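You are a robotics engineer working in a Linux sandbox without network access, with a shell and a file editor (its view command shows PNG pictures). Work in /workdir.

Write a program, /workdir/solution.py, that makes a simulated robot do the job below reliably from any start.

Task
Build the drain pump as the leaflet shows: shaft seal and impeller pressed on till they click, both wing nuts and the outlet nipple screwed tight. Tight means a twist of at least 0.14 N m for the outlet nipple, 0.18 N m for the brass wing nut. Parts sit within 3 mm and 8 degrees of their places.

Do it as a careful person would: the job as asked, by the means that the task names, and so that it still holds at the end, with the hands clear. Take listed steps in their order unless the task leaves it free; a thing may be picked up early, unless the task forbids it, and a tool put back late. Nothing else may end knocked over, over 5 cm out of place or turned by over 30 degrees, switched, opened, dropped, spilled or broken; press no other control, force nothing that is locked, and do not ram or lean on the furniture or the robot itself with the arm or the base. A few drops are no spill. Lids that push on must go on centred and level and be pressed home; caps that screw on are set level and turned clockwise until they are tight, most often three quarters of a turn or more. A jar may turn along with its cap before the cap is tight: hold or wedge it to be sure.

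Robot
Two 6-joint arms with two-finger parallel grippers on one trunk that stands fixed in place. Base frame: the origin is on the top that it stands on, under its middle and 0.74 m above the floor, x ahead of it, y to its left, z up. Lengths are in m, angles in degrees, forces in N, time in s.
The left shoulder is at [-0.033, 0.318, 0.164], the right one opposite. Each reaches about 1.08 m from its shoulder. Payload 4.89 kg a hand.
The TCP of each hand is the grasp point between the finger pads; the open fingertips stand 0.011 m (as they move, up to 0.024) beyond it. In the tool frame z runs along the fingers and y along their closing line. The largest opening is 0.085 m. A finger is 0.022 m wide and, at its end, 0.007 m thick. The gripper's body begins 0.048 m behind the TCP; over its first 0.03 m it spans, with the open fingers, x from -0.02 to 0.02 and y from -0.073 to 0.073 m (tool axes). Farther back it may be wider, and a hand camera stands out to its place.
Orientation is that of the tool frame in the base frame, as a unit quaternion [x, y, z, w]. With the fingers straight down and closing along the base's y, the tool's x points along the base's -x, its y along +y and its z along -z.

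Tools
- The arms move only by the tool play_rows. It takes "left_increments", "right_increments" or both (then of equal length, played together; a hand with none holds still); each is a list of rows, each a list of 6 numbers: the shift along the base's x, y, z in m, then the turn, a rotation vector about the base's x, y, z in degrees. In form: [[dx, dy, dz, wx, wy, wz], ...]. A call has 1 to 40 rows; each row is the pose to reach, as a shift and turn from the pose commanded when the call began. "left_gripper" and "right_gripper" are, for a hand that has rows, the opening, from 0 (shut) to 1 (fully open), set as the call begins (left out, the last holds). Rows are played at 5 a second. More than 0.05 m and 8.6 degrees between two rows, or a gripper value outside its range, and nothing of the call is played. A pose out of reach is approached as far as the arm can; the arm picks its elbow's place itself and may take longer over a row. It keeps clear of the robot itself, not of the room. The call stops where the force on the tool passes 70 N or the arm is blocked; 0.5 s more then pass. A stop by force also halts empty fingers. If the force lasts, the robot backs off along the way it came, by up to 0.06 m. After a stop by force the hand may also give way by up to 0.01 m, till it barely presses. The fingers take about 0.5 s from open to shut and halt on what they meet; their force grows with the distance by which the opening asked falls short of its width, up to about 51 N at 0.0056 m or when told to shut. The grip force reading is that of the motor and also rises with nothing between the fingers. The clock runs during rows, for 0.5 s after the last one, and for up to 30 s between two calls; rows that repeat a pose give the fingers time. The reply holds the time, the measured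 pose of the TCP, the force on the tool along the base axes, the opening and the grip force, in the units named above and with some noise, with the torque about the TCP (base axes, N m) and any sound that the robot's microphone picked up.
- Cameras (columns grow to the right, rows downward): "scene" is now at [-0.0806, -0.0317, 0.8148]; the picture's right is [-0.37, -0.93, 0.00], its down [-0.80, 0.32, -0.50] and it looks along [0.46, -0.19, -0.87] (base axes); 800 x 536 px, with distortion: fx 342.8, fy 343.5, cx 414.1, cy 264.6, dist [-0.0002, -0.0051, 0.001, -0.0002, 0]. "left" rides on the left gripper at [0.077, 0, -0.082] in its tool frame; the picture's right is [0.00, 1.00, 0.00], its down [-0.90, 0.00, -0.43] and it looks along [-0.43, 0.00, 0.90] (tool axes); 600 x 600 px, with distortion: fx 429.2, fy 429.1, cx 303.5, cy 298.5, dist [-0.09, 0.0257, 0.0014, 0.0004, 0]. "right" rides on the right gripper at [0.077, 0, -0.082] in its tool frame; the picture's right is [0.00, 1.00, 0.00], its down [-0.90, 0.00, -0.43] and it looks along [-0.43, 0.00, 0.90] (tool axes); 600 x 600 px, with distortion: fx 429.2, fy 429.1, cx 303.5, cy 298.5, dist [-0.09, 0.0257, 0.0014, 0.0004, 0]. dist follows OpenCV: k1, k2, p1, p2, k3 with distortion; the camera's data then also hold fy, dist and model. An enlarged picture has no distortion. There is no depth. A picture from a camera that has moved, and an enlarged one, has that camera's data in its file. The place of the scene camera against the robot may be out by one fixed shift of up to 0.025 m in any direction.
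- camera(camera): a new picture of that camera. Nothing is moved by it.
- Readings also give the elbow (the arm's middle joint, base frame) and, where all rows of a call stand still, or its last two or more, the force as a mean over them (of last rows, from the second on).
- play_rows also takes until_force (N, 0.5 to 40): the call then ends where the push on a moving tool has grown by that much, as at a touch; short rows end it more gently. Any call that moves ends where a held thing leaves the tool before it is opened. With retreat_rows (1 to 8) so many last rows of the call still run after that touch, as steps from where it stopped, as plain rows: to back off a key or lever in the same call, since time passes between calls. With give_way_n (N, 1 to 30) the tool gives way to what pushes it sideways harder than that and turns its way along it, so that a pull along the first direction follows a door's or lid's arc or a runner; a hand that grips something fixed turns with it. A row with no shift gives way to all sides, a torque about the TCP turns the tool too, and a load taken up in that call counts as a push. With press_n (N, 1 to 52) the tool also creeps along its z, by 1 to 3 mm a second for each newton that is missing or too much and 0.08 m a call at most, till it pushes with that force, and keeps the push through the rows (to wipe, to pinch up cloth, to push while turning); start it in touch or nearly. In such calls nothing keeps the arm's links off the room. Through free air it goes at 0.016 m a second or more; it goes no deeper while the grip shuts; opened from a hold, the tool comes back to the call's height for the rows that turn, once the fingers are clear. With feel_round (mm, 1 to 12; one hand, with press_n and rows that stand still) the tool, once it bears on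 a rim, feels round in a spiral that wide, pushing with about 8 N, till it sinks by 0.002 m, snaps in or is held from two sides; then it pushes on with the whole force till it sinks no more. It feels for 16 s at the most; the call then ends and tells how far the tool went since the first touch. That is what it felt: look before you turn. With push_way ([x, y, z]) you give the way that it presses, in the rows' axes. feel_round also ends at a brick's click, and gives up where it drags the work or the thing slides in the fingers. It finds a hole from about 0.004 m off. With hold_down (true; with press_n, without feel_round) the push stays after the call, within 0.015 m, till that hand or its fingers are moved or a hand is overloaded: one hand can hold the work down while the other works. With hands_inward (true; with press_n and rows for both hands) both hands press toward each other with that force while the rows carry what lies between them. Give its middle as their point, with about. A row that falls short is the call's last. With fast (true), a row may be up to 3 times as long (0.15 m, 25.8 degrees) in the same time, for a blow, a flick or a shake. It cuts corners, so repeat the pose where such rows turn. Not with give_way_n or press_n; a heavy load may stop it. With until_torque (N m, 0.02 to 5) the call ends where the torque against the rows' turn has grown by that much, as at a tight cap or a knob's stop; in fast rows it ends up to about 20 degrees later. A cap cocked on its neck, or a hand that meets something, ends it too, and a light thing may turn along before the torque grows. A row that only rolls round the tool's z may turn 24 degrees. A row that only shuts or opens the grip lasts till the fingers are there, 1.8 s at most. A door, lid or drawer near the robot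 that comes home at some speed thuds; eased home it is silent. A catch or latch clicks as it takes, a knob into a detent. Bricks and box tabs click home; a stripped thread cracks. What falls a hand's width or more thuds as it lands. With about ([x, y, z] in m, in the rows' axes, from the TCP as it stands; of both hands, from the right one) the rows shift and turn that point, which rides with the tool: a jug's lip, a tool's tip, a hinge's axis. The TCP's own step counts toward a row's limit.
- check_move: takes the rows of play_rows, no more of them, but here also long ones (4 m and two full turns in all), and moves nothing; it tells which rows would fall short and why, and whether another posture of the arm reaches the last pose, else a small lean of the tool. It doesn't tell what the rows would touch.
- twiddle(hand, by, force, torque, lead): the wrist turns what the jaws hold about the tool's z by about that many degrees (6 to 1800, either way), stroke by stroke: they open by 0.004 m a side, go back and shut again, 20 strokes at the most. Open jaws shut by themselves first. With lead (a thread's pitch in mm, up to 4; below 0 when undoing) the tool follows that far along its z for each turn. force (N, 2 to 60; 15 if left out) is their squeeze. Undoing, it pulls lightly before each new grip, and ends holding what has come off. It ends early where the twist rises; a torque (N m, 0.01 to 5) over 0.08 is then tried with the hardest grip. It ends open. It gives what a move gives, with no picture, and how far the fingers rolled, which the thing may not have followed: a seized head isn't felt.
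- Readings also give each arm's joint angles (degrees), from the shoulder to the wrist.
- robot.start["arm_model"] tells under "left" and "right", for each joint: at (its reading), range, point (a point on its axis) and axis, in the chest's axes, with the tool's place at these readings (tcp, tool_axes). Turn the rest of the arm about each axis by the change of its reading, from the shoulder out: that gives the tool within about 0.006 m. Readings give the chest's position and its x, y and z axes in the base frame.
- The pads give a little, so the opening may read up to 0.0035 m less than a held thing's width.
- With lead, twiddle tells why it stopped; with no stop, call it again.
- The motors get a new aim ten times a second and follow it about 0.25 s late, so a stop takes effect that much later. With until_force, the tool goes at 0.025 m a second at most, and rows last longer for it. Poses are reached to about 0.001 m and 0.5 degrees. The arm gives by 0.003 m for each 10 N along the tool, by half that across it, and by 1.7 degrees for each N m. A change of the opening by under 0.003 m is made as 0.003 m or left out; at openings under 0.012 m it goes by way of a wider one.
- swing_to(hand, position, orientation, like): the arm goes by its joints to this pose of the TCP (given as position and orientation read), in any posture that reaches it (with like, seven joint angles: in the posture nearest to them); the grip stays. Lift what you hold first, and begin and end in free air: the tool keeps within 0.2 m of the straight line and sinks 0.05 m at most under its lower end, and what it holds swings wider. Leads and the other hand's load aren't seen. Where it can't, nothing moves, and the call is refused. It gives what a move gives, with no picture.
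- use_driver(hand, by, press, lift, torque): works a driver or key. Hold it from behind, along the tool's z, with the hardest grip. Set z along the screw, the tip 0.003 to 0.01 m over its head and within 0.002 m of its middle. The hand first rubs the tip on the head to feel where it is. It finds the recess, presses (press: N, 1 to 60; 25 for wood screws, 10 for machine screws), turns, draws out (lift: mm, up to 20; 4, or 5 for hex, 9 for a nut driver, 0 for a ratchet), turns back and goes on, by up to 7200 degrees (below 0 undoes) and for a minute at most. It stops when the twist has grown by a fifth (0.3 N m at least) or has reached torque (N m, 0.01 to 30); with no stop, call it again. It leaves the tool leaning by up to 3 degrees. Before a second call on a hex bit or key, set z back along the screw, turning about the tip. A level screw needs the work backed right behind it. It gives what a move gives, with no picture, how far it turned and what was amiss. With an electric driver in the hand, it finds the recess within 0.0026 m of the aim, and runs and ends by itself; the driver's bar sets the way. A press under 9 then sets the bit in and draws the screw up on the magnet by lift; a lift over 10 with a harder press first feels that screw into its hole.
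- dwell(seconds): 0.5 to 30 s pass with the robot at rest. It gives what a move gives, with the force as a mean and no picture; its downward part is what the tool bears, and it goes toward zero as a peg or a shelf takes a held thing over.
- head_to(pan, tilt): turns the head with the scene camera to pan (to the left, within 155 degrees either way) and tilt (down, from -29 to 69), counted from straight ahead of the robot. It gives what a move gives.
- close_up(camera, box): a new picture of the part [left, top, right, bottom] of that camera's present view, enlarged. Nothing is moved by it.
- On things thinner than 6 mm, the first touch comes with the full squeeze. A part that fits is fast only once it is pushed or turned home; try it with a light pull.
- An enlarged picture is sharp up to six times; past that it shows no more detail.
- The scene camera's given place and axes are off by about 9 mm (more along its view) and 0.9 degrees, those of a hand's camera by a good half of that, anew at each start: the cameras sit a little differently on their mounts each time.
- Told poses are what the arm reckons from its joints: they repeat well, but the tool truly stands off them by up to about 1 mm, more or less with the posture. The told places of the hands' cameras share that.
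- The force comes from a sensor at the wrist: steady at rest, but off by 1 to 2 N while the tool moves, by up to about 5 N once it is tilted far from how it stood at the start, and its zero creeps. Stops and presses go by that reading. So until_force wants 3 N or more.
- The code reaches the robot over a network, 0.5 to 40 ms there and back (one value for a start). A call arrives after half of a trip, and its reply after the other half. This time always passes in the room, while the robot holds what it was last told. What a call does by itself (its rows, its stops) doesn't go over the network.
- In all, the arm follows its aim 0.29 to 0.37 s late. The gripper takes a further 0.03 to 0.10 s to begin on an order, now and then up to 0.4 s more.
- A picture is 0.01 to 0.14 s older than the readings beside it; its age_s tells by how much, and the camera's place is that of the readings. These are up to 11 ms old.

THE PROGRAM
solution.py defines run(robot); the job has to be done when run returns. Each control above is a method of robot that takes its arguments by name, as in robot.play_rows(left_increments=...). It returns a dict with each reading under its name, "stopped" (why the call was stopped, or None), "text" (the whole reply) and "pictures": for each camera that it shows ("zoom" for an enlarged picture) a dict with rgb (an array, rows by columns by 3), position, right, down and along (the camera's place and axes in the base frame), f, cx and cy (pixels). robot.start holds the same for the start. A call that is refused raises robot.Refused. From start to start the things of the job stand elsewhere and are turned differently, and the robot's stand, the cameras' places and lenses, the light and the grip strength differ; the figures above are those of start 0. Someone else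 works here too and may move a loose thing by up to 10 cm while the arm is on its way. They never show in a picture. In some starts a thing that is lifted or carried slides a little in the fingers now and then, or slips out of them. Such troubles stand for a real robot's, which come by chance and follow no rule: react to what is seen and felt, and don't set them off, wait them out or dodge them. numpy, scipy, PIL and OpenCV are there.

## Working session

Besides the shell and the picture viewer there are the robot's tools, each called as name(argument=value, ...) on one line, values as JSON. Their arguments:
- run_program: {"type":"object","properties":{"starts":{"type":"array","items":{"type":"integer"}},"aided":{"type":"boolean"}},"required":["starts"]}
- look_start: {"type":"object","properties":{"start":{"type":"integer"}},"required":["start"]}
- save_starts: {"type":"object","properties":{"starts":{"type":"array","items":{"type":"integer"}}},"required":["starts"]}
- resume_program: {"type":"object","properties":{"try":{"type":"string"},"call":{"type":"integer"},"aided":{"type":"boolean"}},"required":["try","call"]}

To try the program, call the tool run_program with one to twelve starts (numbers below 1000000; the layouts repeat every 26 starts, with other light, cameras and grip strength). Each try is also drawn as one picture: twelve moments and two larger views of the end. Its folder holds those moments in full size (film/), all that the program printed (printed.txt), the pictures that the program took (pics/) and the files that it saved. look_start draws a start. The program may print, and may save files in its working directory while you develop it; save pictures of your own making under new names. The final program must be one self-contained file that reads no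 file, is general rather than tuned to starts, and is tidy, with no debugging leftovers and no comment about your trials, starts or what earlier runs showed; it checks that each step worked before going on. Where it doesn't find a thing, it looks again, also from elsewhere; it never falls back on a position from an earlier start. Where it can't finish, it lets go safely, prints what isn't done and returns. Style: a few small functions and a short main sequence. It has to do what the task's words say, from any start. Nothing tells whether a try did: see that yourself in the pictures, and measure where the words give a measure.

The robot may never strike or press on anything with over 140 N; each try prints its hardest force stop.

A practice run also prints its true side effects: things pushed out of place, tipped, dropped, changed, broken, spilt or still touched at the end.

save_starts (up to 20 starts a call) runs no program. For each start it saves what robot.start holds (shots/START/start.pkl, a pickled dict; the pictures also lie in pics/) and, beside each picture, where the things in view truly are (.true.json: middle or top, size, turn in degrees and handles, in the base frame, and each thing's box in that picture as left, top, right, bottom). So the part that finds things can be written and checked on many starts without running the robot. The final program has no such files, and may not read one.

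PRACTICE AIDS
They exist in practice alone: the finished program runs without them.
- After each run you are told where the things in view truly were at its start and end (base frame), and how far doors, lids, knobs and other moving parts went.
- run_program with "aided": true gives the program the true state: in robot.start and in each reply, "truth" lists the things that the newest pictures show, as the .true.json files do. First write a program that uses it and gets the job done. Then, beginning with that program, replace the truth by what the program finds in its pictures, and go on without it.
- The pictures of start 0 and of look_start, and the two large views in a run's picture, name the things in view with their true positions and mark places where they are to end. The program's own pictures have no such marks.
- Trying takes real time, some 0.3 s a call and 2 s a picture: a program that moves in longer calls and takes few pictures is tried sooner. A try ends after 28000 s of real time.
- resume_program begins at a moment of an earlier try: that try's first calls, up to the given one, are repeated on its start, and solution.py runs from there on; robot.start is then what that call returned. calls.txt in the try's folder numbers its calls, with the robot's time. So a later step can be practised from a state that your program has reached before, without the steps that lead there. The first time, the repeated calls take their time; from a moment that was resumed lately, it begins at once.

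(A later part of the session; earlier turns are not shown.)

```bash
cd /workdir && cat src/g_find.py src/h_hand.py
```

```text
# ---------------------------------------------------------------- finding the things

def enter(bench, found):
    """Notes a thing that was seen, unless it is known better already."""
    known = [thing for thing in bench.named(found.name) if thing is not bench.pump or found.kind is thing.kind]
    near = min(known, key=lambda thing: apart(thing.pose, found.pose), default=None)
    if near and apart(near.pose, found.pose) < 0.025 + 1.5 * abs(near.doubt - found.doubt):
        better = (found.doubt, -found.score) < (near.doubt, -near.score)
    elif len(known) < bench.loose[found.name]:
        return bench.things.append(found)
    else:
        near = min(known, key=lambda thing: thing.score, default=None)
        better = near and found.score > near.score and found.doubt <= near.doubt
    if better:
        near.pose, near.doubt, near.score = found.pose, found.doubt, found.score


def mistaken(bench, thing):
    """Whether a sighting is one that has proved wrong before."""
    return any(other.name == thing.name and apart(other.pose, thing.pose) < 0.015
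               and abs(lean(other.pose) - lean(thing.pose)) < 20 for other in bench.mistaken)


def plausible(bench, view, thing):
    """Whether a thing could stand at its place: where the work is, and inside no other thing."""
    sure = [Thing(other.kind, other.pose) for other in bench.things if other.doubt <= HAND_DOUBT and other.score > 0.6
            and other.name != thing.name and thing.name not in ('board', 'motor')]
    spot = np.r_[thing.pose[:2, 3], 0, 0]
    inside = thing.name not in ('ring', 'ball') and any(thing_gaps(other, spot) <= 0 for other in view.screens + sure)
    return bench.in_front(spot[:3]) and not inside and not mistaken(bench, thing)


def notice(bench, view, doubt):
    """Notes all the things that a wide view shows."""
    eye = view.camera[:3, 3]
    shown = view.shows(GROUND) & (norm(GROUND - eye, axis=1) < 1.45 * eye[2]) & bench.in_front(GROUND)
    bench.glances += shown * (1 if doubt < HEAD_DOUBT else 0.2)
    if shown.sum() < 10:
        return
    area = np.array([GROUND[shown].min(0) - 0.03, GROUND[shown].max(0) + 0.03])[:, :2]
    for kind in KINDS.values():
        if kind.name == 'motor' and bench.pump:
            kind = bench.pump.kind
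        if not (kind.circles and bench.loose[kind.name]):
            continue
        for thing in sightings(view, kind, area, lambda thing: plausible(bench, view, thing)):
            if plausible(bench, view, thing):
                view.screens.append(thing.at(thing.pose))
                thing.doubt = doubt if norm(thing.pose[:3, 3] - eye) < 1.4 * eye[2] else max(doubt, HEAD_DOUBT / 2)
                enter(bench, thing)


def head_view(bench, box):
    balls = np.vstack([MAST, bench.builder.balls, bench.helper.balls])
    return View(bench.robot.close_up(camera='scene', box=box)['pictures']['zoom'], np.zeros(6), balls)


def look_with_head(bench):
    """Turns the head till it sees the leaflet, and searches the table in front of that."""
    for tilt, pan in itertools.product((69, 55), (-20, 150, 60, -110)):
        bench.robot.head_to(pan=pan, tilt=tilt)
        leaflet = leaflet_in(head_view(bench, [0, 0, 800, 536]))
        if leaflet:
            break
    else:
        raise Trouble('found no leaflet')
    leaflet.doubt = HEAD_DOUBT
    bench.hint = carry(leaflet.pose, np.array([0, -0.3, 0]))
    enter(bench, leaflet)
    for x, y in itertools.product((110, 360), (70, 276)):
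        view = head_view(bench, [x, y, x + 330, y + 260])
        view.screens = [Thing(leaflet.kind, leaflet.pose)]
        notice(bench, view, HEAD_DOUBT)


def resting_places(bench, view, kind):
    """Where a wide view shows lumps that are none of the known things; first those that are low and near the hint."""
    eye, half, places = view.camera[:3, 3], min(kind.shape.height / 2, kind.shape.radius), []
    large = bench.named('motor') + bench.named('board')
    known = [thing for thing in bench.things if thing not in large] + list(bench.screws.values())
    for ray in lumps(view, kind):
        points = eye + np.outer((np.linspace(0.14, half - MM, 70) - eye[2]) / ray[2], ray)
        place = points[np.argmax(points[:, 2] - half <= surface(large, points))]
        vacant = all(thing_gaps(thing, np.r_[place, 0]) > 0 for thing in known)
        if vacant and bench.in_front(place) and view.shows(place[None])[0]:
            places.append(place)
    return sorted(places, key=lambda place: norm(place - bench.hint) + 3 * place[2])


def look_closer(bench, arm, kind):
    """Searches enlarged pictures for a part that may have fallen over, or onto something."""
    wide, kind = bench.look(arm), kind._replace(tint=PURE_BRASS) if kind.name == 'nut' else kind
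    wide.screens = bench.named('motor') + bench.named('leaflet')
    for place in resting_places(bench, wide, kind)[:6]:
        view = bench.look(arm, place, kind.shape.radius + 0.02)
        thing, view.screens = tumbled(view, kind, place), bench.things
        screwed = any(apart(part.pose, thing.pose) < 0.01 for part in bench.screws.values())
        found = thing.score > 0.5 and tinted(view, thing) and locate([view], thing, 0.002)
        if found and not screwed and not mistaken(bench, thing):
            thing.doubt = HAND_DOUBT
            return enter(bench, thing)


def look_with_hand(bench, arm):
    """Searches what a hand's camera shows."""
    view = bench.look(arm)
    for known in bench.named('leaflet'):
        leaflet = known.doubt > HAND_DOUBT and len(view.outline(known)[0]) > 60 and leaflet_in(view, known)
        if leaflet:
            known.pose, known.doubt = leaflet.pose, HAND_DOUBT
        view.screens.append(Thing(known.kind, known.pose))
    notice(bench, view, HAND_DOUBT)
    for name in sorted(bench.lost - {'motor'}):
        if len(bench.named(name)) < bench.loose[name]:
            look_closer(bench, arm, KINDS[name])


def viewpoint(bench, arm, thing, distance, avoid=()):
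    """A plan to point a hand's camera at a thing, from another side than the poses in avoid."""
    yaws = [yaw for yaw in range(0, 360, 15)
            if all(norm(difference(pose, spin(yaw) @ DOWN)[3:]) > 65 for pose in avoid)]
    tilts, aim = (0, 15, -15, 30, -28), frame(-CAMERA - SIGHT * distance)
    poses = [frame(thing.middle) @ spin(yaw) @ DOWN @ frame(turn=(0, -tilt, 0)) @ aim for yaw in yaws for tilt in tilts]
    options, costs = [[backed(pose), pose] for pose in poses], np.tile(np.abs(tilts), len(yaws)) / 30
    sight = np.pad(CAMERA + np.arange(0.05, distance - 0.06, 0.02)[:, None] * SIGHT, ((0, 0), (0, 1)))
    width = arm.width if arm.held else OPEN
    return yaws and choose(bench, arm, options, costs, width, np.vstack([sight, arm.load]), [thing])


def go(bench, plan, pose, width=None):
    make_way(bench, plan)
    travel(bench, plan.arm, pose, None if plan.arm.held else width)


def look_from(bench, thing, distances):
    """Points the hand camera that gets there best at a thing's supposed place; gives its arm, or None."""
    for distance in distances:
        plans = list(filter(None, (viewpoint(bench, arm, thing, distance) for arm in (bench.builder, bench.helper))))
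        if plans:
            plan = min(plans, key=lambda plan: plan.cost + (plan.arm is bench.helper))
            with contextlib.suppress(Trouble):
                go(bench, plan, plan.poses[-1], OPEN)
            return plan.arm
    return None


def visit(bench, thing):
    arm = look_from(bench, thing, (0.42, 0.33, 0.5))
    if arm:
        look_with_hand(bench, arm)


def survey(bench, names, looks=30):
    """Looks about, first near the bench's hint, till the parts named are found and have been seen from a hand."""
    for _ in range(looks):
        vague = [thing for thing in bench.things if thing.doubt > HAND_DOUBT]
        vague.sort(key=lambda thing: thing.name not in ('motor', 'leaflet'))
        if vague and bench.named('motor'):
            visit(bench, vague[0])
            if vague[0].doubt > HAND_DOUBT and vague[0].name == 'leaflet':
                vague[0].doubt = HAND_DOUBT
            elif vague[0].doubt > HAND_DOUBT:
                bench.things.remove(vague[0])
        elif any(len(bench.named(name)) < bench.loose[name] for name in names):
            open_ground = bench.in_front(GROUND) & (cdist(GROUND[:, :2], FEET).min(1) > 0.09)
            spot = GROUND[np.where(open_ground, bench.glances + norm(GROUND - bench.hint, axis=1), np.inf).argmin()]
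            visit(bench, Thing(KINDS['ball'], frame(spot)))
            bench.glances += 0.5 * (norm(GROUND - spot, axis=1) < 0.07)
        else:
            return


def lose(bench, thing):
    """Forgets where a thing was; the next search begins there."""
    if thing in bench.things:
        bench.things.remove(thing)
    bench.lost.add(thing.name)
    bench.glances[:], bench.hint = 0, thing.pose[:3, 3] * (1, 1, 0)


# ---------------------------------------------------------------- measuring from close by

def fitted(views, thing, reach, turns, freedom=STANDING, schedules=(FINE,)):
    """A twin of a thing, fitted to the views within reach of its supposed place; scored by the share that matches."""
    slid, trials = thing.at(thing.pose), []
    slide(views[-1], slid, reach, turns)
    for start, reaches in itertools.product((thing, slid), schedules):
        trials.append(start.at(start.pose))
        trials[-1].score = fit(views, trials[-1], reaches, freedom)
    return max(trials, key=lambda trial: trial.score)


def accept(thing, twin, needs=0.42):
    if twin.score > needs:
        thing.pose, thing.doubt = twin.pose, CLOSE_DOUBT
    return twin.score > needs


def track(views, thing, reach, turns=(0,), freedom=STANDING):
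    """Measures a thing that lies within reach of its supposed place; tells whether it is there."""
    return accept(thing, fitted(views, thing, reach, turns, freedom))


def sighted_at(view, thing, pose, height):
    """A twin of a thing at a pose, moved along the line of sight till its foot is at a height."""
    ray = view.camera[:3, 3] - thing.middle
    return thing.at(frame(ray / ray[2] * (height - pose[2, 3])) @ pose)


def standing(views, thing, height, reach, turns):
    """A twin of a thing, fitted as standing at a height, or on the low thing that it would then be buried in."""
    trial = fitted(views, sighted_at(views[-1], thing, upright(thing.pose), height), reach, turns)
    measured = [other for other in views[-1].screens if other.doubt <= CLOSE_DOUBT]
    top = surface(measured, trial.pose[:3, 3] + 0.007 * UP)
    return fitted(views, sighted_at(views[-1], trial, trial.pose, top), 0.003, (0,)) if top > height + 2 * MM else trial


def bedded(view, thing):
    """A twin of a thing, moved along the line of sight onto what lies close under it."""
    gap = thing.bottom[2] - surface(view.screens, np.r_[thing.middle[:2], thing.bottom[2] + 3 * MM])
    doubt = max(0.03 * norm(view.camera[:3, 3] - thing.middle), 7 * MM)
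    return sighted_at(view, thing, thing.pose, thing.pose[2, 3] - gap * (-doubt < gap < 3 * MM))


def locate(views, thing, reach, turns=(0,), needs=0.42):
    """Like track, for a loose thing: if it matches badly as standing, it may be raised, lean or lie."""
    view = views[-1]
    heights = {0, thing.kind.floor, round(max(thing.bottom[2], 0), 3)}
    trials = [(0, standing(views, thing, height, reach, turns)) for height in heights]
    if max(trial.score for _, trial in trials) < 0.68 and thing.name != 'motor':
        guesses = [sighted_at(view, thing, upright(thing.pose), height * MM) for height in (0, 7, 13, 19)]
        count, schedules = len(view.outline(thing)[0]) + 1, (FINE, (3, 2) + FINE, (5, 4, 3, 2, 2) + FINE)
        for guess, freedom, handicap in [(thing, LEANING, 0.12), *((guess, RAISED, 0.08) for guess in guesses),
                                         *((guess, LEANING, 0.16) for guess in guesses)]:
            trial = bedded(view, fitted(views, guess, reach, (0,) if guess.tipped else turns, freedom, schedules))
            trial.score *= min(len(view.outline(trial)[0]) / count, 1)
            if -MM < trial.bottom[2] < max(heights) + 0.025 and tinted(view, trial):
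                trials.append((handicap, trial))
    return accept(thing, max(trials, key=lambda pair: pair[1].score - pair[0])[1], needs)


def align(views, thing):
    """Finds the views' mount, and the place of the thing that they show; gives the share of edges that then match."""
    points, start, seen = thing.shape.edges[::8, :3], thing.pose, []
    for view in views:
        trial = thing.at(start)
        matches(view, trial, 0.03, (-4, 0, 4))
        seen.append(view.project(carry(trial.pose, points)))

    def misses(x):
        views[0].mount[:] = x[:6] * (MM, MM, MM, 0.1, 0.1, 0.1)
        thing.pose = displaced(start, np.r_[x[6:8] * MM, 0, 0, 0, x[8]])
        expected = np.array([view.project(carry(thing.pose, points)) for view in views])
        return np.r_[np.ravel(expected - seen) / 20, x[:6] / 6]

    misses(least_squares(misses, np.zeros(9)).x)
    return fit(views, thing, (4, 3, 2, 1.5, 1, 1, 0.7, 0.5, 0.5), STANDING, (0.01, 0.01, 0.01, 1, 1, 1))


def viewpoints(bench, arm, thing):
    """Plans, one at a time, to see a thing from four sides."""
    poses = []
    for distance in (0.26, 0.2, 0.26, 0.2):
        plan = viewpoint(bench, arm, thing, distance, poses) or viewpoint(bench, arm, thing, 0.32, poses)
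        if plan:
            poses.append(plan.poses[-1])
            yield plan


def calibrate(bench, arm):
    """Finds how a hand's camera sits on its mount, by looking at one thing from several sides."""
    for thing in (thing for name in ('motor', 'housing', 'board', 'impeller', 'nipple') for thing in bench.named(name)):
        if len(list(viewpoints(bench, arm, thing))) < 3:
            continue
        views, trial = [], thing.at(thing.pose)
        for plan in viewpoints(bench, arm, thing):
            go(bench, plan, plan.poses[-1], OPEN)
            views.append(bench.look_at(arm, thing, 0.025))
        arm.calibrated = len(views) > 2 and align(views, trial) > 0.55
        if arm.calibrated:
            thing.pose, thing.doubt = trial.pose, CLOSE_DOUBT
            return
        arm.mount[:] = 0
    raise Trouble(f'the {arm.hand} camera could not be set right')


def measure_hold(bench, arm):
    """Measures how the held thing sits in the fingers, where it may have slid or turned; tells whether it is seen."""
    thing, trials = arm.held, []
    views = [bench.look(arm, thing.middle, thing.shape.radius + 0.008)]
    swings = [(0, 0)] + [pair for angle in (7, -7, 14, -14, 21, -21) for pair in ((0, angle), (angle, 0))]
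    pads = rise(fingertips(arm.width) - 6 * MM)
    for (tilt, turn), drop in itertools.product(swings, (0, 3, -3, 7, 11)):
        swung = pads @ frame(turn=(0, tilt, 0)) @ inv(pads) @ arm.hold @ spin(turn)
        trial = thing.at(rise(-drop * MM) @ arm.pose @ swung)
        trial.score = fit(views, trial, (3,) * bool(trials) + FINE, GRIPPED, axes=arm.pose[:3, :3])
< truncated lines 299-319 >
... picking up and setting down

class Grip(NamedTuple):
    """In mm: the fingertips' height over the foot, the width between the pads, the opening on the way in,
    how much less than the width is asked, and how far the TCP is from the axis. turns: where the pads may lie.
    along: for a grip that doesn't follow the part's lean, the place on the part's axis where it is taken."""
    tips: float
    width: float
    opening: float
    squeeze: float = 99
    aside: float = 0
    turns: tuple = tuple(range(0, 360, 15))
    along: float = 0


GRIPS = {'motor': Grip(66.5, 46.7, 68, turns=(0, 180)), 'seal': Grip(3.3, 20, 34, squeeze=3.5),
         'impeller': Grip(1.5, 41.6, 56, turns=tuple(range(30, 360, 60))), 'ring': Grip(1.5, 6.7, 14, aside=25.5),
         'housing': Grip(36, 30.1, 46), 'nut': Grip(2, 14.4, 28, turns=(0, 180, 15, -15, 165, 195)),
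         'ball': Grip(1, 16, 30), 'nipple': Grip(18, 17.8, 32)}
SPARE_GRIPS = {'nut': (Grip(11.2, 2.8, 14, turns=(0, 180), along=14), Grip(5, 32, 42, turns=(90, 270), along=12)),
               'ball': (Grip(1, 16, 23), Grip(10.3, 15.3, 26)), 'seal': (Grip(3.3, 20, 27, squeeze=3.5),)}
TIPPED_GRIPS = {'seal': Grip(1, 20, 34, squeeze=3.5, turns=(90, 270), along=9),
                'nut': Grip(1.2, 31, 46, turns=(90, 270), along=13),
                'nipple': Grip(9, 33.8, 48, turns=(90, 270), along=8)}
UPRIGHT, TILTS, STEEPEST = (0,), (0, 12, -12, 24, -24, 35, -35, 45, -45), 65


def grasp(grip, turn=0, tilt=0):
    """The tool's pose on a part; tilted, it leans about the closing line with its lower corner kept at height."""
    return (spin(turn) @ frame((0, grip.aside * MM, (grip.tips + 6 * abs(np.sin(np.radians(tilt)))) * MM)) @ DOWN
            @ frame(turn=(0, tilt, 0)) @ frame((5 * MM * np.sign(tilt), 0, -fingertips(grip.width * MM))))


def footing(thing, grip):
    """The pose that a grip is taken on: the thing's own, or an upright one under a place on its axis."""
    x, y, _ = carry(thing.pose, UP * grip.along * MM)
    return frame((x, y, thing.bottom[2]), (0, 0, heading(thing.pose))) if grip.along else thing.pose


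def grip_plan(bench, arm, thing, grip, tilts, spare):
    """A plan to take a thing by a grip, such that it can be set down upright; or None."""
    ways = list(itertools.product(grip.turns, tilts))
    grasps = np.array([grasp(grip, turn, tilt) for turn, tilt in ways])
    costs = np.array([abs(tilt) / 20 + (thing.name in ('nut', 'ring') and turn % 180 > 0) for turn, tilt in ways])
    if thing.name == 'ring' and bench.named('board'):
        grasps = spin(heading(bench.named('board')[0].pose) - heading(thing.pose) + 90) @ grasps
    if thing.name == 'housing' and bench.pump and arm is bench.builder:
        costs += np.nan_to_num(abs(joints_for(arm.hand, bench.pump.pose @ rise(0.08) @ grasps)[:, 5]) / 200, nan=9)
    poses = footing(thing, grip) @ grasps
    camera_side, _, from_foot = (thing.pose[:3, 2] @ poses[:, :3, :3]).T
    costs[(poses[:, 2, 2] > -0.6) | (from_foot > 0.7) | thing.tipped & (camera_side < 0)] = np.nan
    options = [[backed(pose), *(pose @ rise(-depth * MM) for depth in (60, 40, 20, 0))] for pose in poses]
    sight = np.pad(np.linspace(CAMERA, (0, 0, 0), 8), ((0, 0), (0, 1)))
    plan = choose(bench, arm, options, costs, grip.opening * MM, sight, spare)
    if not plan or plan.cost > MISS_COST:
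        plan = choose(bench, arm, options, costs, grip.opening * MM, NOTHING, spare)
    return plan and plan._replace(grip=grip)


def grips(thing):
    """The grips that a thing allows as it stands or lies, the best first."""
    if not thing.tipped:
        return [GRIPS[thing.name], *SPARE_GRIPS.get(thing.name, ())]
    grip = TIPPED_GRIPS.get(thing.name)
    axis = grip and (carry(thing.pose, UP * grip.along * MM) - thing.bottom)[2] / MM
    return [grip._replace(tips=tips) for tips in np.arange(grip.tips, max(axis, grip.tips + 1), 3)] if grip else []


def grasp_plan(bench, arm, thing, tilts, roughly=False):
    """A plan to grasp a thing: upright by its usual grip, else by any that it allows; or None.

    Roughly, the small things round it are left out till they are seen from close by.
    Where room is tight, the fingertips may come right up to the leaflet."""
    spare = [other for other in bench.things if other is thing or (thing.name, other.name) == ('ring', 'board')
             or (bench.margin == TIGHT if other.name == 'leaflet' else roughly and other.doubt > CLOSE_DOUBT)]
    plans = (grip_plan(bench, arm, thing, grip, tilts, spare) for grip in grips(thing)
             if grip is GRIPS[thing.name] or tilts != UPRIGHT)
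    return next(filter(None, plans), None)


def inspect(bench, arm, thing):
    """Measures a thing that a hand's camera is near; gives the view of it, or forgets it if it is not there."""
    view = bench.look_at(arm, thing, 0.025)
    if not locate([view], thing, 0.022, range(0, thing.kind.period or 1, 5), needs=0.52):
        bench.mistaken.append(thing.at(thing.pose))
        lose(bench, thing)
        raise Trouble(f'the {thing.name} was not where it had been seen')
    return view


def look_over(bench, plan, thing):
    """Hovers over a thing and measures it and its neighbours; gives the view of it."""
    go(bench, plan, plan.poses[-1] @ rise(-0.09), plan.grip.opening * MM)
    wide = bench.look(plan.arm)
    for other in bench.things:
        neighbour = other.name not in ('leaflet', thing.name) and apart(other.pose, thing.pose) < 0.15
        if neighbour and other.doubt > CLOSE_DOUBT:
            track([wide], other, 0.015, (-5, 0, 5))
    return inspect(bench, plan.arm, thing)


def reach_round(arm, thing, goal):
    """Lowers the open fingers round a thing, feeling for anything in their way."""
    last = np.r_[3 * MM * goal[:3, 2], 0, 0, 0]
    if arm.line(goal @ rise(-3 * MM), 0.005, until_force=8) or arm.shift(last):
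        arm.missed.append(goal)
        raise Trouble(f'the fingers met something at the {thing.name}')
    arm.expect(goal)


def reach_deeper(arm):
    """Draws the finger inside the ring off the rail under it, and goes down while there is room; gives how far."""
    arm.shift(np.r_[-5 * MM * arm.pose[:3, 1], 0, 0, 0])
    height = arm.pose[2, 3]
    if arm.lift(-7 * MM, 0.0025, until_force=4):
        arm.lift(1.1 * MM)
    return height - arm.pose[2, 3]


def close_on(arm, thing, grip):
    """Shuts the fingers on a thing; slowly on a lying one, which may roll in them to its usual width."""
    for width in np.arange(grip.width - 2, max(grip.width - grip.squeeze, 13), -4) if thing.tipped else ():
        arm.grip(width * MM)
    if arm.grip((grip.width - grip.squeeze) * MM):
        arm.lift(1.1 * MM, width=arm.asked)
    if not min(grip.width, GRIPS[thing.name].width) - 3.5 < arm.width / MM < grip.width + 3.5:
        arm.grip(grip.opening * MM)
        raise Trouble(f'the fingers missed the {thing.name}')


def take(bench, plan, thing, tilts):
    """Picks a thing up after a look from above and one from just over it."""
    arm, views = plan.arm, [look_over(bench, plan, thing)]
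    plan = grasp_plan(bench, arm, thing, tilts)
    if not plan:
        raise Trouble(f'there is no room for the fingers round the {thing.name}')
    grip, height = plan.grip, 2 * thing.shape.radius if thing.tipped else thing.shape.height
    on_thing = inv(footing(thing, grip)) @ plan.poses[-1]
    over = (height + (9 - grip.tips) * MM) / -on_thing[2, 2]
    go(bench, plan, plan.poses[-1] @ rise(-over), grip.opening * MM)
    views.append(bench.look_at(arm, thing, 0.01))
    if not locate(views, thing, 0.004):
        raise Trouble(f'the {thing.name} was not under the hand')
    reach_round(arm, thing, footing(thing, grip) @ on_thing)
    if thing.name == 'ring':
        on_thing = rise(-reach_deeper(arm)) @ on_thing
    if thing.tipped:
        on_thing = inv(thing.pose) @ arm.pose
    close_on(arm, thing, grip)
    bench.things.remove(thing)
    bench.loose[thing.name] -= 1
    arm.held, arm.hold, arm.opening = thing, inv(on_thing), grip.opening * MM
    arm.line(arm.pose @ rise(-0.025), 0.01)
    check_hold(bench, arm)


def release(arm):
    """Opens the fingers and draws them back; gives the thing that they held."""
    thing, arm.held = arm.held, None
    arm.grip(arm.opening)
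    arm.line(arm.pose @ rise(-0.05), 0.012)
    return thing


def lower(arm, height, force=5):
    """Lowers the held thing till it bears on something, to 3 mm under a height at most."""
    return arm.lift(height - 3 * MM - arm.held.pose[2, 3], 0.0025, until_force=force)


def free_spots(bench, thing):
    """Poses on the table where a thing has room, first those that are roomy, near and handy for the builder."""
    others = [other for other in bench.things if other is not thing]
    turns = (0, 45, -45, 90) if thing.name == 'motor' else (0,)
    spots = np.array([frame(place) @ spin(heading(thing.pose) + turn) for place in bench.ground for turn in turns])
    edges = np.vstack([np.zeros(3), thing.shape.edges[::6, :3]]) * (1, 1, 0)
    balls = np.pad(edges @ spots[:, :3, :3].transpose(0, 2, 1) + spots[:, None, :3, 3], ((0, 0), (0, 0), (0, 1)))
    room = np.min([ball_gaps(balls, np.c_[FEET, (0, 0, 0), (0.12, 0.11, 0.11)])]
                  + [thing_gaps(other, balls) - 0.03 * (other is bench.pump) for other in others], axis=(0, 2))
    reach = norm(spots[:, :2, 3] - SHOULDER['right'][:2], axis=1)
    costs = (60 * np.maximum(abs(reach - 0.46) - 0.17, 0) + 40 * np.maximum(0.06 - room, 0)
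             + 2 * norm(spots[:, :3, 3] - thing.pose[:3, 3], axis=1) + np.tile(np.abs(turns), len(bench.ground)) / 200)
    return spots[room > 0.008][np.argsort(costs[room > 0.008])]


def eased(hold):
    """The hold that a thing is set down by. One taken lying is let go while it still leans, and rocks onto its foot;
    one taken on its head is first laid on its side."""
    axis, left = np.cross(UP, -hold[2, :3]), lean(DOWN @ hold) - STEEPEST
    return hold @ frame(turn=axis / norm(axis) * (left if left < 50 else 90)) @ rise(-5 * MM) if left > 0 else hold


def landings(bench, arm, thing, hold, opening):
    """Plans to set a thing down on the free spots that an arm reaches, the best first."""
    turns = np.array([spin(turn) for turn in range(0, 360, 180 if thing.name == 'motor' else 30)]) @ inv(eased(hold))
    for spot in free_spots(bench, thing):
        if np.isfinite(joints_for(arm.hand, spot @ turns)).any():
            options = [[backed(pose), pose] for pose in rise(0.007) @ spot @ turns]
            plan = choose(bench.supposing(thing), arm, options, 0, opening, thing.at(hold).balls)
            if plan:
                yield plan


def suits(bench, thing):
    """Whether the builder can work on a thing where it stands: grasp a part upright, turn its hand over the motor."""
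    if thing.name != 'motor':
        plan = grasp_plan(bench, bench.builder, thing, UPRIGHT, roughly=True)
        return plan is not None and plan.cost < 2 * MISS_COST
    pump = thing.at(thing.pose)
    pump.shape = FINISHED
    places = [thing.pose @ frame((x * MM, y * MM, 0.15)) for x, y in ((0, 0), (-STUD, 0), (STUD, 0), (0, OUTLET))]
    poses = np.array([place @ spin(turn) @ DOWN for place in places for turn in range(0, 360, 30)])
    rolls = joints_for('right', poses)[:, 5]
    reached = poses[np.isfinite(rolls)]
    return (norm(thing.pose[:2, 3] - SHOULDER['right'][:2]) > 0.255 and np.isnan(rolls).sum() <= len(places)
            and all(choose(bench.supposing(thing, stage), bench.builder, [reached], 0, 0.04, spare=[stage])
                    for stage in (pump, thing)))


def landing(bench, arm, thing, hold, opening):
    """The best plan to set a thing down, and whether the builder can then work on it."""
    first = None
    for plan in itertools.islice(landings(bench, arm, thing, hold, opening), 12):
        moved, first = thing.at(on_table(plan.poses[-1] @ hold)), first or plan
        if suits(bench.supposing(thing, moved), moved):
            return plan, True
    return first, False


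def set_down(bench, arm):
    """Sets what a hand holds on a free spot of the table."""
    plan, _ = landing(bench, arm, arm.held, arm.hold, arm.opening)
    if not plan:
        raise Trouble(f'there is no free spot for the {arm.held.name}')
    go(bench, plan, rise(0.02) @ plan.poses[-1])
    check_hold(bench, arm)
    hold = eased(arm.hold)
    arm.line(rise(0.012) @ on_table(plan.poses[-1] @ hold) @ inv(hold))
    lower(arm, -4 * MM)
    thing = release(arm)
    thing.pose = rise(-thing.bottom[2]) @ thing.pose if lean(thing.pose) > 60 else on_table(thing.pose)
    bench.things.append(thing)
    bench.loose[thing.name] += 1


def mover(bench, thing, tilts):
    """A plan to grasp a thing for the hand that can then set it down best; or None."""
    choices = []
    for arm in (bench.builder, bench.helper):
        plan = grasp_plan(bench, arm, thing, tilts, roughly=True)
        if not plan:
            continue
        end, good = landing(bench, arm, thing, inv(plan.poses[-1]) @ thing.pose, plan.grip.opening * MM)
        if end:
            choices.append((plan.cost + (arm is bench.helper) + 4 * (not good), plan))
    return min(choices, key=lambda choice: choice[0])[1] if choices else None


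def relocate(bench, thing):
    """Carries a thing to where the builder can work on it, or else nearer to there."""
    tilts = TILTS[:3] if thing.name == 'motor' else TILTS
    for bench.margin in (ROOMY, TIGHT):
        plan = mover(bench, thing, tilts)
        if plan and plan.cost > MISS_COST and bench.margin == ROOMY:
            continue
        if plan and plan.arm.calibrated:
            take(bench, plan, thing, tilts)
            return set_down(bench, plan.arm)
        if plan:
            bench.margin = ROOMY
            return calibrate(bench, plan.arm)
    arm = thing.doubt > CLOSE_DOUBT and look_from(bench, thing, (0.22, 0.3))
    if not arm:
        lose(bench, thing)
        raise Trouble(f'neither hand can move the {thing.name}')
    inspect(bench, arm, thing)


def make_handy(bench, name):
    """Gives a thing of this name, standing where the builder can work on it."""
    for _ in range(6):
        bench.margin = ROOMY
        survey(bench, [name])
        things = sorted(bench.named(name), key=lambda thing: apart(thing.pose, bench.builder.pose))
        if not things:
            bench.mistaken.clear()
            raise Trouble(f'found no {name}')
        handy = next((thing for thing in things if suits(bench, thing)), None)
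        if not handy:
            relocate(bench, things[0])
        elif bench.builder.calibrated:
            return handy
        else:
            calibrate(bench, bench.builder)
    raise Trouble(f'the {name} could not be brought within reach')


def fetch(bench, name):
    """Gets a part upright into the builder's hand."""
    part = make_handy(bench, name)
    take(bench, grasp_plan(bench, bench.builder, part, UPRIGHT, roughly=True), part, UPRIGHT)
```

```bash
cd /workdir && sed -n 150,185p src/h_hand.py | head -5; grep -n "def measure_hold" -A32 src/h_hand.py; cat mont.py; cat src/x_dbg.py src/y.py; cat src/z.py; cat src/mk.sh; ls src
```

```text
    turns: tuple = tuple(range(0, 360, 15))
    along: float = 0


GRIPS = {'motor': Grip(66.5, 46.7, 68, turns=(0, 180)), 'seal': Grip(3.3, 20, 34, squeeze=3.5),
109:def measure_hold(bench, arm):
110-    """Measures how the held thing sits in the fingers, where it may have slid or turned; tells whether it is seen."""
111-    thing, trials = arm.held, []
112-    views = [bench.look(arm, thing.middle, thing.shape.radius + 0.008)]
113-    swings = [(0, 0)] + [pair for angle in (7, -7, 14, -14, 21, -21) for pair in ((0, angle), (angle, 0))]
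114-    pads = rise(fingertips(arm.width) - 6 * MM)
115-    for (tilt, turn), drop in itertools.product(swings, (0, 3, -3, 7, 11)):
116-        swung = pads @ frame(turn=(0, tilt, 0)) @ inv(pads) @ arm.hold @ spin(turn)
117-        trial = thing.at(rise(-drop * MM) @ arm.pose @ swung)
118-        trial.score = fit(views, trial, (3,) * bool(trials) + FINE, GRIPPED, axes=arm.pose[:3, :3])
119-        trials.append(trial)
120-        if trial.score > 0.72:
121-            break
122-    best = max(trials, key=lambda trial: trial.score)
123-    if best.score > 0.5 and lean(best.pose) < 1.5:
124-        best.pose = upright(best.pose)
125-        fit(views, best, FINE[-3:], (0.001, 0.001, 0.001, 0, 0, 2))
126-    if best.score > 0.5:
127-        thing.pose, arm.hold = best.pose, inv(arm.pose) @ best.pose
128-    return best.score > 0.5
129-
130-
131-def check_hold(bench, arm, closely=False):
132-    """Makes sure that the held thing is still there; the limp ring is only felt, the others are measured too."""
133-    if not arm.holding:
134-        raise Trouble(f'the {arm.held.name} slipped from the fingers')
135-    if arm.held.name != 'ring' and not (measure_hold(bench, arm) and lean(DOWN @ arm.hold) < 8) and closely:
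136-        raise Trouble(f'the {arm.held.name} sits askew in the fingers')
137-
138-
139-# ---------------------------------------------------------------- picking up and setting down
140-
141-class Grip(NamedTuple):
import sys
from PIL import Image, ImageDraw
def mont(fs,out,cols=3,size=500):
    rows=(len(fs)+cols-1)//cols
    W=Image.new('RGB',(cols*size,rows*size))
    for i,f in enumerate(fs):
        im=Image.open(f).convert('RGB') if isinstance(f,str) else Image.fromarray(f)
        s=size/max(im.size); im=im.resize((int(im.size[0]*s),int(im.size[1]*s)),Image.LANCZOS)
        if isinstance(f,str): ImageDraw.Draw(im).text((3,3),'/'.join(f.split('/')[-3:])[-50:],fill=(255,255,0))
        W.paste(im,((i%cols)*size,(i//cols)*size))
    W.save(out)
if __name__=='__main__':
    mont(sys.argv[4:],sys.argv[1],int(sys.argv[2]),int(sys.argv[3]))

import pickle,time,traceback
def overlay(view,*things,name=None):
    im=np.clip((view.rgb/255.)**0.7*255,0,255).astype(np.uint8).copy()
    for t in things:
        for u in view.outline(t)[1]: cv2.circle(im,(int(u[0]*8),int(u[1]*8)),8,(255,0,255),-1,cv2.LINE_AA,3)
    if name: cv2.imwrite(name+'.jpg',im[...,::-1])
    return im
def P(pose): return '(%.1f %.1f %.1f | %.1f lean %.1f)'%(*(pose[:3,3]*1000),heading(pose),lean(pose) if lean(pose)<140 else 180-lean(pose))
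class Spy:
    def __init__(s,r): s.r=r; s.start=r.start; s.Refused=r.Refused; s.truth=r.start.get('truth',[]); s.n=0; s.t=0; s.pics=0
    def __getattr__(s,k):
        def f(**a):
            o=getattr(s.r,k)(**a); s.n+=1; s.t=o.get('clock',s.t); s.pics+=k=='close_up'
            if o.get('pictures') and 'truth' in o: s.truth=o['truth']
            return o
        return f
def say(arm,tag):
    r=arm.reply; s=r['text']; i=s.lower().find('heard')
    print('  %-9s #%d t=%.0f %s w=%.1f g=%.0f F=%s T=%s %s %s'%(tag,arm.robot.n,r['clock'],P(arm.pose),arm.width*1000,arm.reading('grip_force'),arm.reading('wrist_force'),arm.reading('ft_torque'),(r['stopped'] or '')[:100],s[i:i+60].split('\n')[0] if i>=0 else ''))
def inventory(bench):
    for t in bench.things: print('   inv',t.name,P(t.pose),'doubt %.3f score %.2f'%(t.doubt,t.score))

import os,sys
RESUME=None
VERBOSE=True
def _wrap(name,show):
    f=globals()[name]
    def g(*a,**k):
        o=f(*a,**k); s=show(o,*a,**k)
        if s: print(s)
        return o
    globals()[name]=g
_S={'n':0}
def _shot(view,*things,tag=''):
    _S['n']+=1; n='o%03d_%s'%(_S['n'],tag); overlay(view,*things,name=n)
    pickle.dump(([dict({k:x for k,x in v.__dict__.items() if k not in('rgb','tones','fields','screens')},screens=[_flat(t,{}) for t in v.screens]) for v in _S['fit'][0]],_flat(things[0],{})),open(n+'.pkl','wb')); return n
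_look=Bench.look
def look(self,*a):
    v=_look(self,*a); v.call=self.robot.n-_S.get('base',0); _S['view']=v; return v
Bench.look=look
_fit=fit
def fit(views,thing,*a,**k):
    o=_fit(views,thing,*a,**k); _S['share']=o; _S['fit']=(views,thing.at(thing.pose)); return o
def _last(tag):
    v,t=_S['fit']; return '%s share %.2f %s'%(P(t.pose),_S['share'],_shot(v[0] if tag=='pump' else v[-1],t,tag=tag))
def _accepted(o,thing,twin,needs=0):
    v=_S['fit'][0]; _S['fit']=(v,twin); _S['share']=twin.score
    return '   track %s %s %s'%(thing.name,o,_last('pump' if len(v)==2 and thing.name=='motor' else thing.name))
_wrap('accept',_accepted)
_wrap('measure_hold',lambda o,b,arm:'   holds %s %s %s hold %s'%(arm.held.name,o,_last('held'),P(inv(arm.hold)@DOWN)))
def _red(o,b):
    _S['fit']=([_S['view']],Thing(KINDS['ring'],on_pump(b,RING_SEAT))); _S['share']=o; return '   red '+_last('red')
_wrap('red_on_seat',_red)
_wrap('align',lambda o,views,thing:'   align %s %d views %s mount %s'%(thing.name,len(views),_last('cal'),np.round(views[0].mount*[1e3,1e3,1e3,1,1,1],2)))
def _tumbled(o,view,kind,point):
    _S['fit']=([view],o); _S['share']=o.score; return '   tumbled %s at %s %s'%(kind.name,np.round(point*1000),_last('tum'))
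_wrap('tumbled',_tumbled)
_wrap('resting_places',lambda o,b,v,kind:'   lumps %s call %d: %s'%(kind.name,v.call,np.round(np.array(o)*1000).astype(int).tolist()[:10]))
_play=Arm.play
def play(self,rows,width=None,**o):
    p0=self.pose
    try: r=_play(self,rows,width,**o)
    except Trouble: say(self,'SLIP'); raise
    st=[f.name for f in traceback.extract_stack()[:-1] if f.name not in('shift','line','lift','play','g','<lambda>','<genexpr>')]
    if r or st[-1] not in ('grip','upward_force','follow','go_straight') or self.held and not self.holding: say(self,self.hand[0]+':'+st[-1][:9])
    if st[-1]=='follow' and (r or not alike(self.pose,displaced(p0,np.asarray(rows)[-1]),0.01,5)):
        print('   HELD UP',self.hand,'#%d'%self.robot.n,'goal',P(displaced(p0,np.asarray(rows)[-1])),'at',P(self.pose),self.joints,len(rows),self.reply['text'][:330].replace('\n',' '))
        pickle.dump((self.hand,p0,np.asarray(rows),{k:v for k,v in self.reply.items() if k!='pictures'}),open('held%03d.pkl'%self.robot.n,'wb'))
    return r
Arm.play=play
_attempt=attempt
_wrap('enter',lambda o,b,t:'   seen %s %s doubt %.3f score %.2f'%(t.name,P(t.pose),t.doubt,t.score) if t.name=='motor' or t.doubt<.02 and _S.get('k',0)>1 else None)
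_expect=Arm.expect
def expect(self,goal):
    try: _expect(self,goal)
    except Trouble: print('   MISS',P(goal),self.joints,self.reply['text'][:420]); raise
Arm.expect=expect
def _state(bench):
    d=dict(bench.__dict__); d.pop('robot'); d['builder'],d['helper']=({k:v for k,v in a.__dict__.items() if k!='robot'} for a in (bench.builder,bench.helper))
    for a in ('builder','helper'): d[a]['reply']={k:v for k,v in d[a]['reply'].items() if k!='pictures'}
    return d
class _Pk(pickle.Pickler):
    def persistent_id(s,o): return o.__name__ if isinstance(o,type) and o in (Thing,Shape,Kind) else None
    def reducer_override(s,o): return NotImplemented
def _flat(o,memo):
    if id(o) in memo: return memo[id(o)]
    if isinstance(o,Kind): return ('@Kind',[_flat(x,memo) for x in o])
    if isinstance(o,(Thing,Shape)):
        memo[id(o)]=r=['@'+type(o).__name__,{}]; r[1].update({k:_flat(v,memo) for k,v in o.__dict__.items()}); return r
    if isinstance(o,dict): return {k:_flat(v,memo) for k,v in o.items()}
    if isinstance(o,list): return [_flat(v,memo) for v in o]
    return o
def _unflat(o,memo):
    if id(o) in memo: return memo[id(o)]
    if isinstance(o,tuple) and len(o)==2 and isinstance(o[0],str) and o[0]=='@Kind':
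        v=[_unflat(x,memo) for x in o[1]]; k=KINDS[v[0]]
        if len(v[1].edges)==len(k.shape.edges) and len(v[1].solids)==len(k.shape.solids): return k
        return k._replace(shape=v[1],circles=v[3],skin=v[4],tint=GREY if tuple(v[5])==GREY else v[5])
    if isinstance(o,list) and o and isinstance(o[0],str) and o[0][:1]=='@':
        memo[id(o)]=r=object.__new__({'@Thing':Thing,'@Shape':Shape}[o[0]]); r.__dict__.update({k:_unflat(v,memo) for k,v in o[1].items()}); return r
    if isinstance(o,dict): return {k:_unflat(v,memo) for k,v in o.items()}
    if isinstance(o,list): return [_unflat(v,memo) for v in o]
    return o
def attempt(bench,step,*d):
    k=_S['k']=_S.get('k',-1)+1
    if RESUME and k<RESUME[1]: return
    if RESUME and k==RESUME[1]:
        import glob
        s=_unflat(pickle.load(open(glob.glob('/workdir/runs/%s*/state%02d.pkl'%RESUME)[0],'rb')),{}); bench.robot.n=s.pop('n')
        for a in ('builder','helper'): getattr(bench,a).__dict__.update(s.pop(a))
        bench.__dict__.update(s); bench.lost|=s.get('dropped',set())
        for t in bench.things:
            if t is not bench.pump: t.kind=KINDS[t.name]; t.shape=t.kind.shape
    else:
        if k: bench.builder.play(np.zeros((1,6)))
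        pickle.dump(_flat(dict(_state(bench),n=bench.robot.n),{}),open('state%02d.pkl'%k,'wb'))
    print('STEP %d %s call %d t=%.0f cpu=%.0f'%(k,STEPS[k][0],bench.robot.n,bench.robot.t,time.process_time()))
    def w(bench,*d):
        try: return step(bench,*d)
        except Trouble as e:
            _S.setdefault('troubles',[]).append('%d:%s'%(k,e)); print('TROUBLE',e,[f.name for f in traceback.extract_tb(e.__traceback__)][1:]); raise
    _attempt(bench,w,*d)
    if k==1: inventory(bench)
_run=run
def run(robot):
    robot=Spy(robot); out=sys.stdout; sys.stdout=open('log.txt','w',buffering=1)
    try: _run(robot)
    except Exception: _S.setdefault('troubles',[]).append('CRASH '+traceback.format_exc()[-700:]); traceback.print_exc(file=sys.stdout)
    sys.stdout=out
    print(*[l.strip()[:200] for l in open('log.txt') if l.startswith('Gave')],'END t=%.0f pics=%d cpu=%.0f'%(robot.t,robot.pics,time.process_time()),_S.get('troubles',''))
RESUME=('050_start75',14)
STEPS=STEPS[:15]
cd /workdir/src; cat a_geo.py b_shapes.py c_see.py d_kin.py e_arm.py f_plan.py g_find.py h_hand.py i_build.py "$@" > ../solution.py
a_geo.py
b_shapes.py
c_see.py
d_kin.py
e_arm.py
f_plan.py
g_find.py
h_hand.py
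i_build.py
mk.sh
x_dbg.py
x_exp.py
y.py
z.py
```

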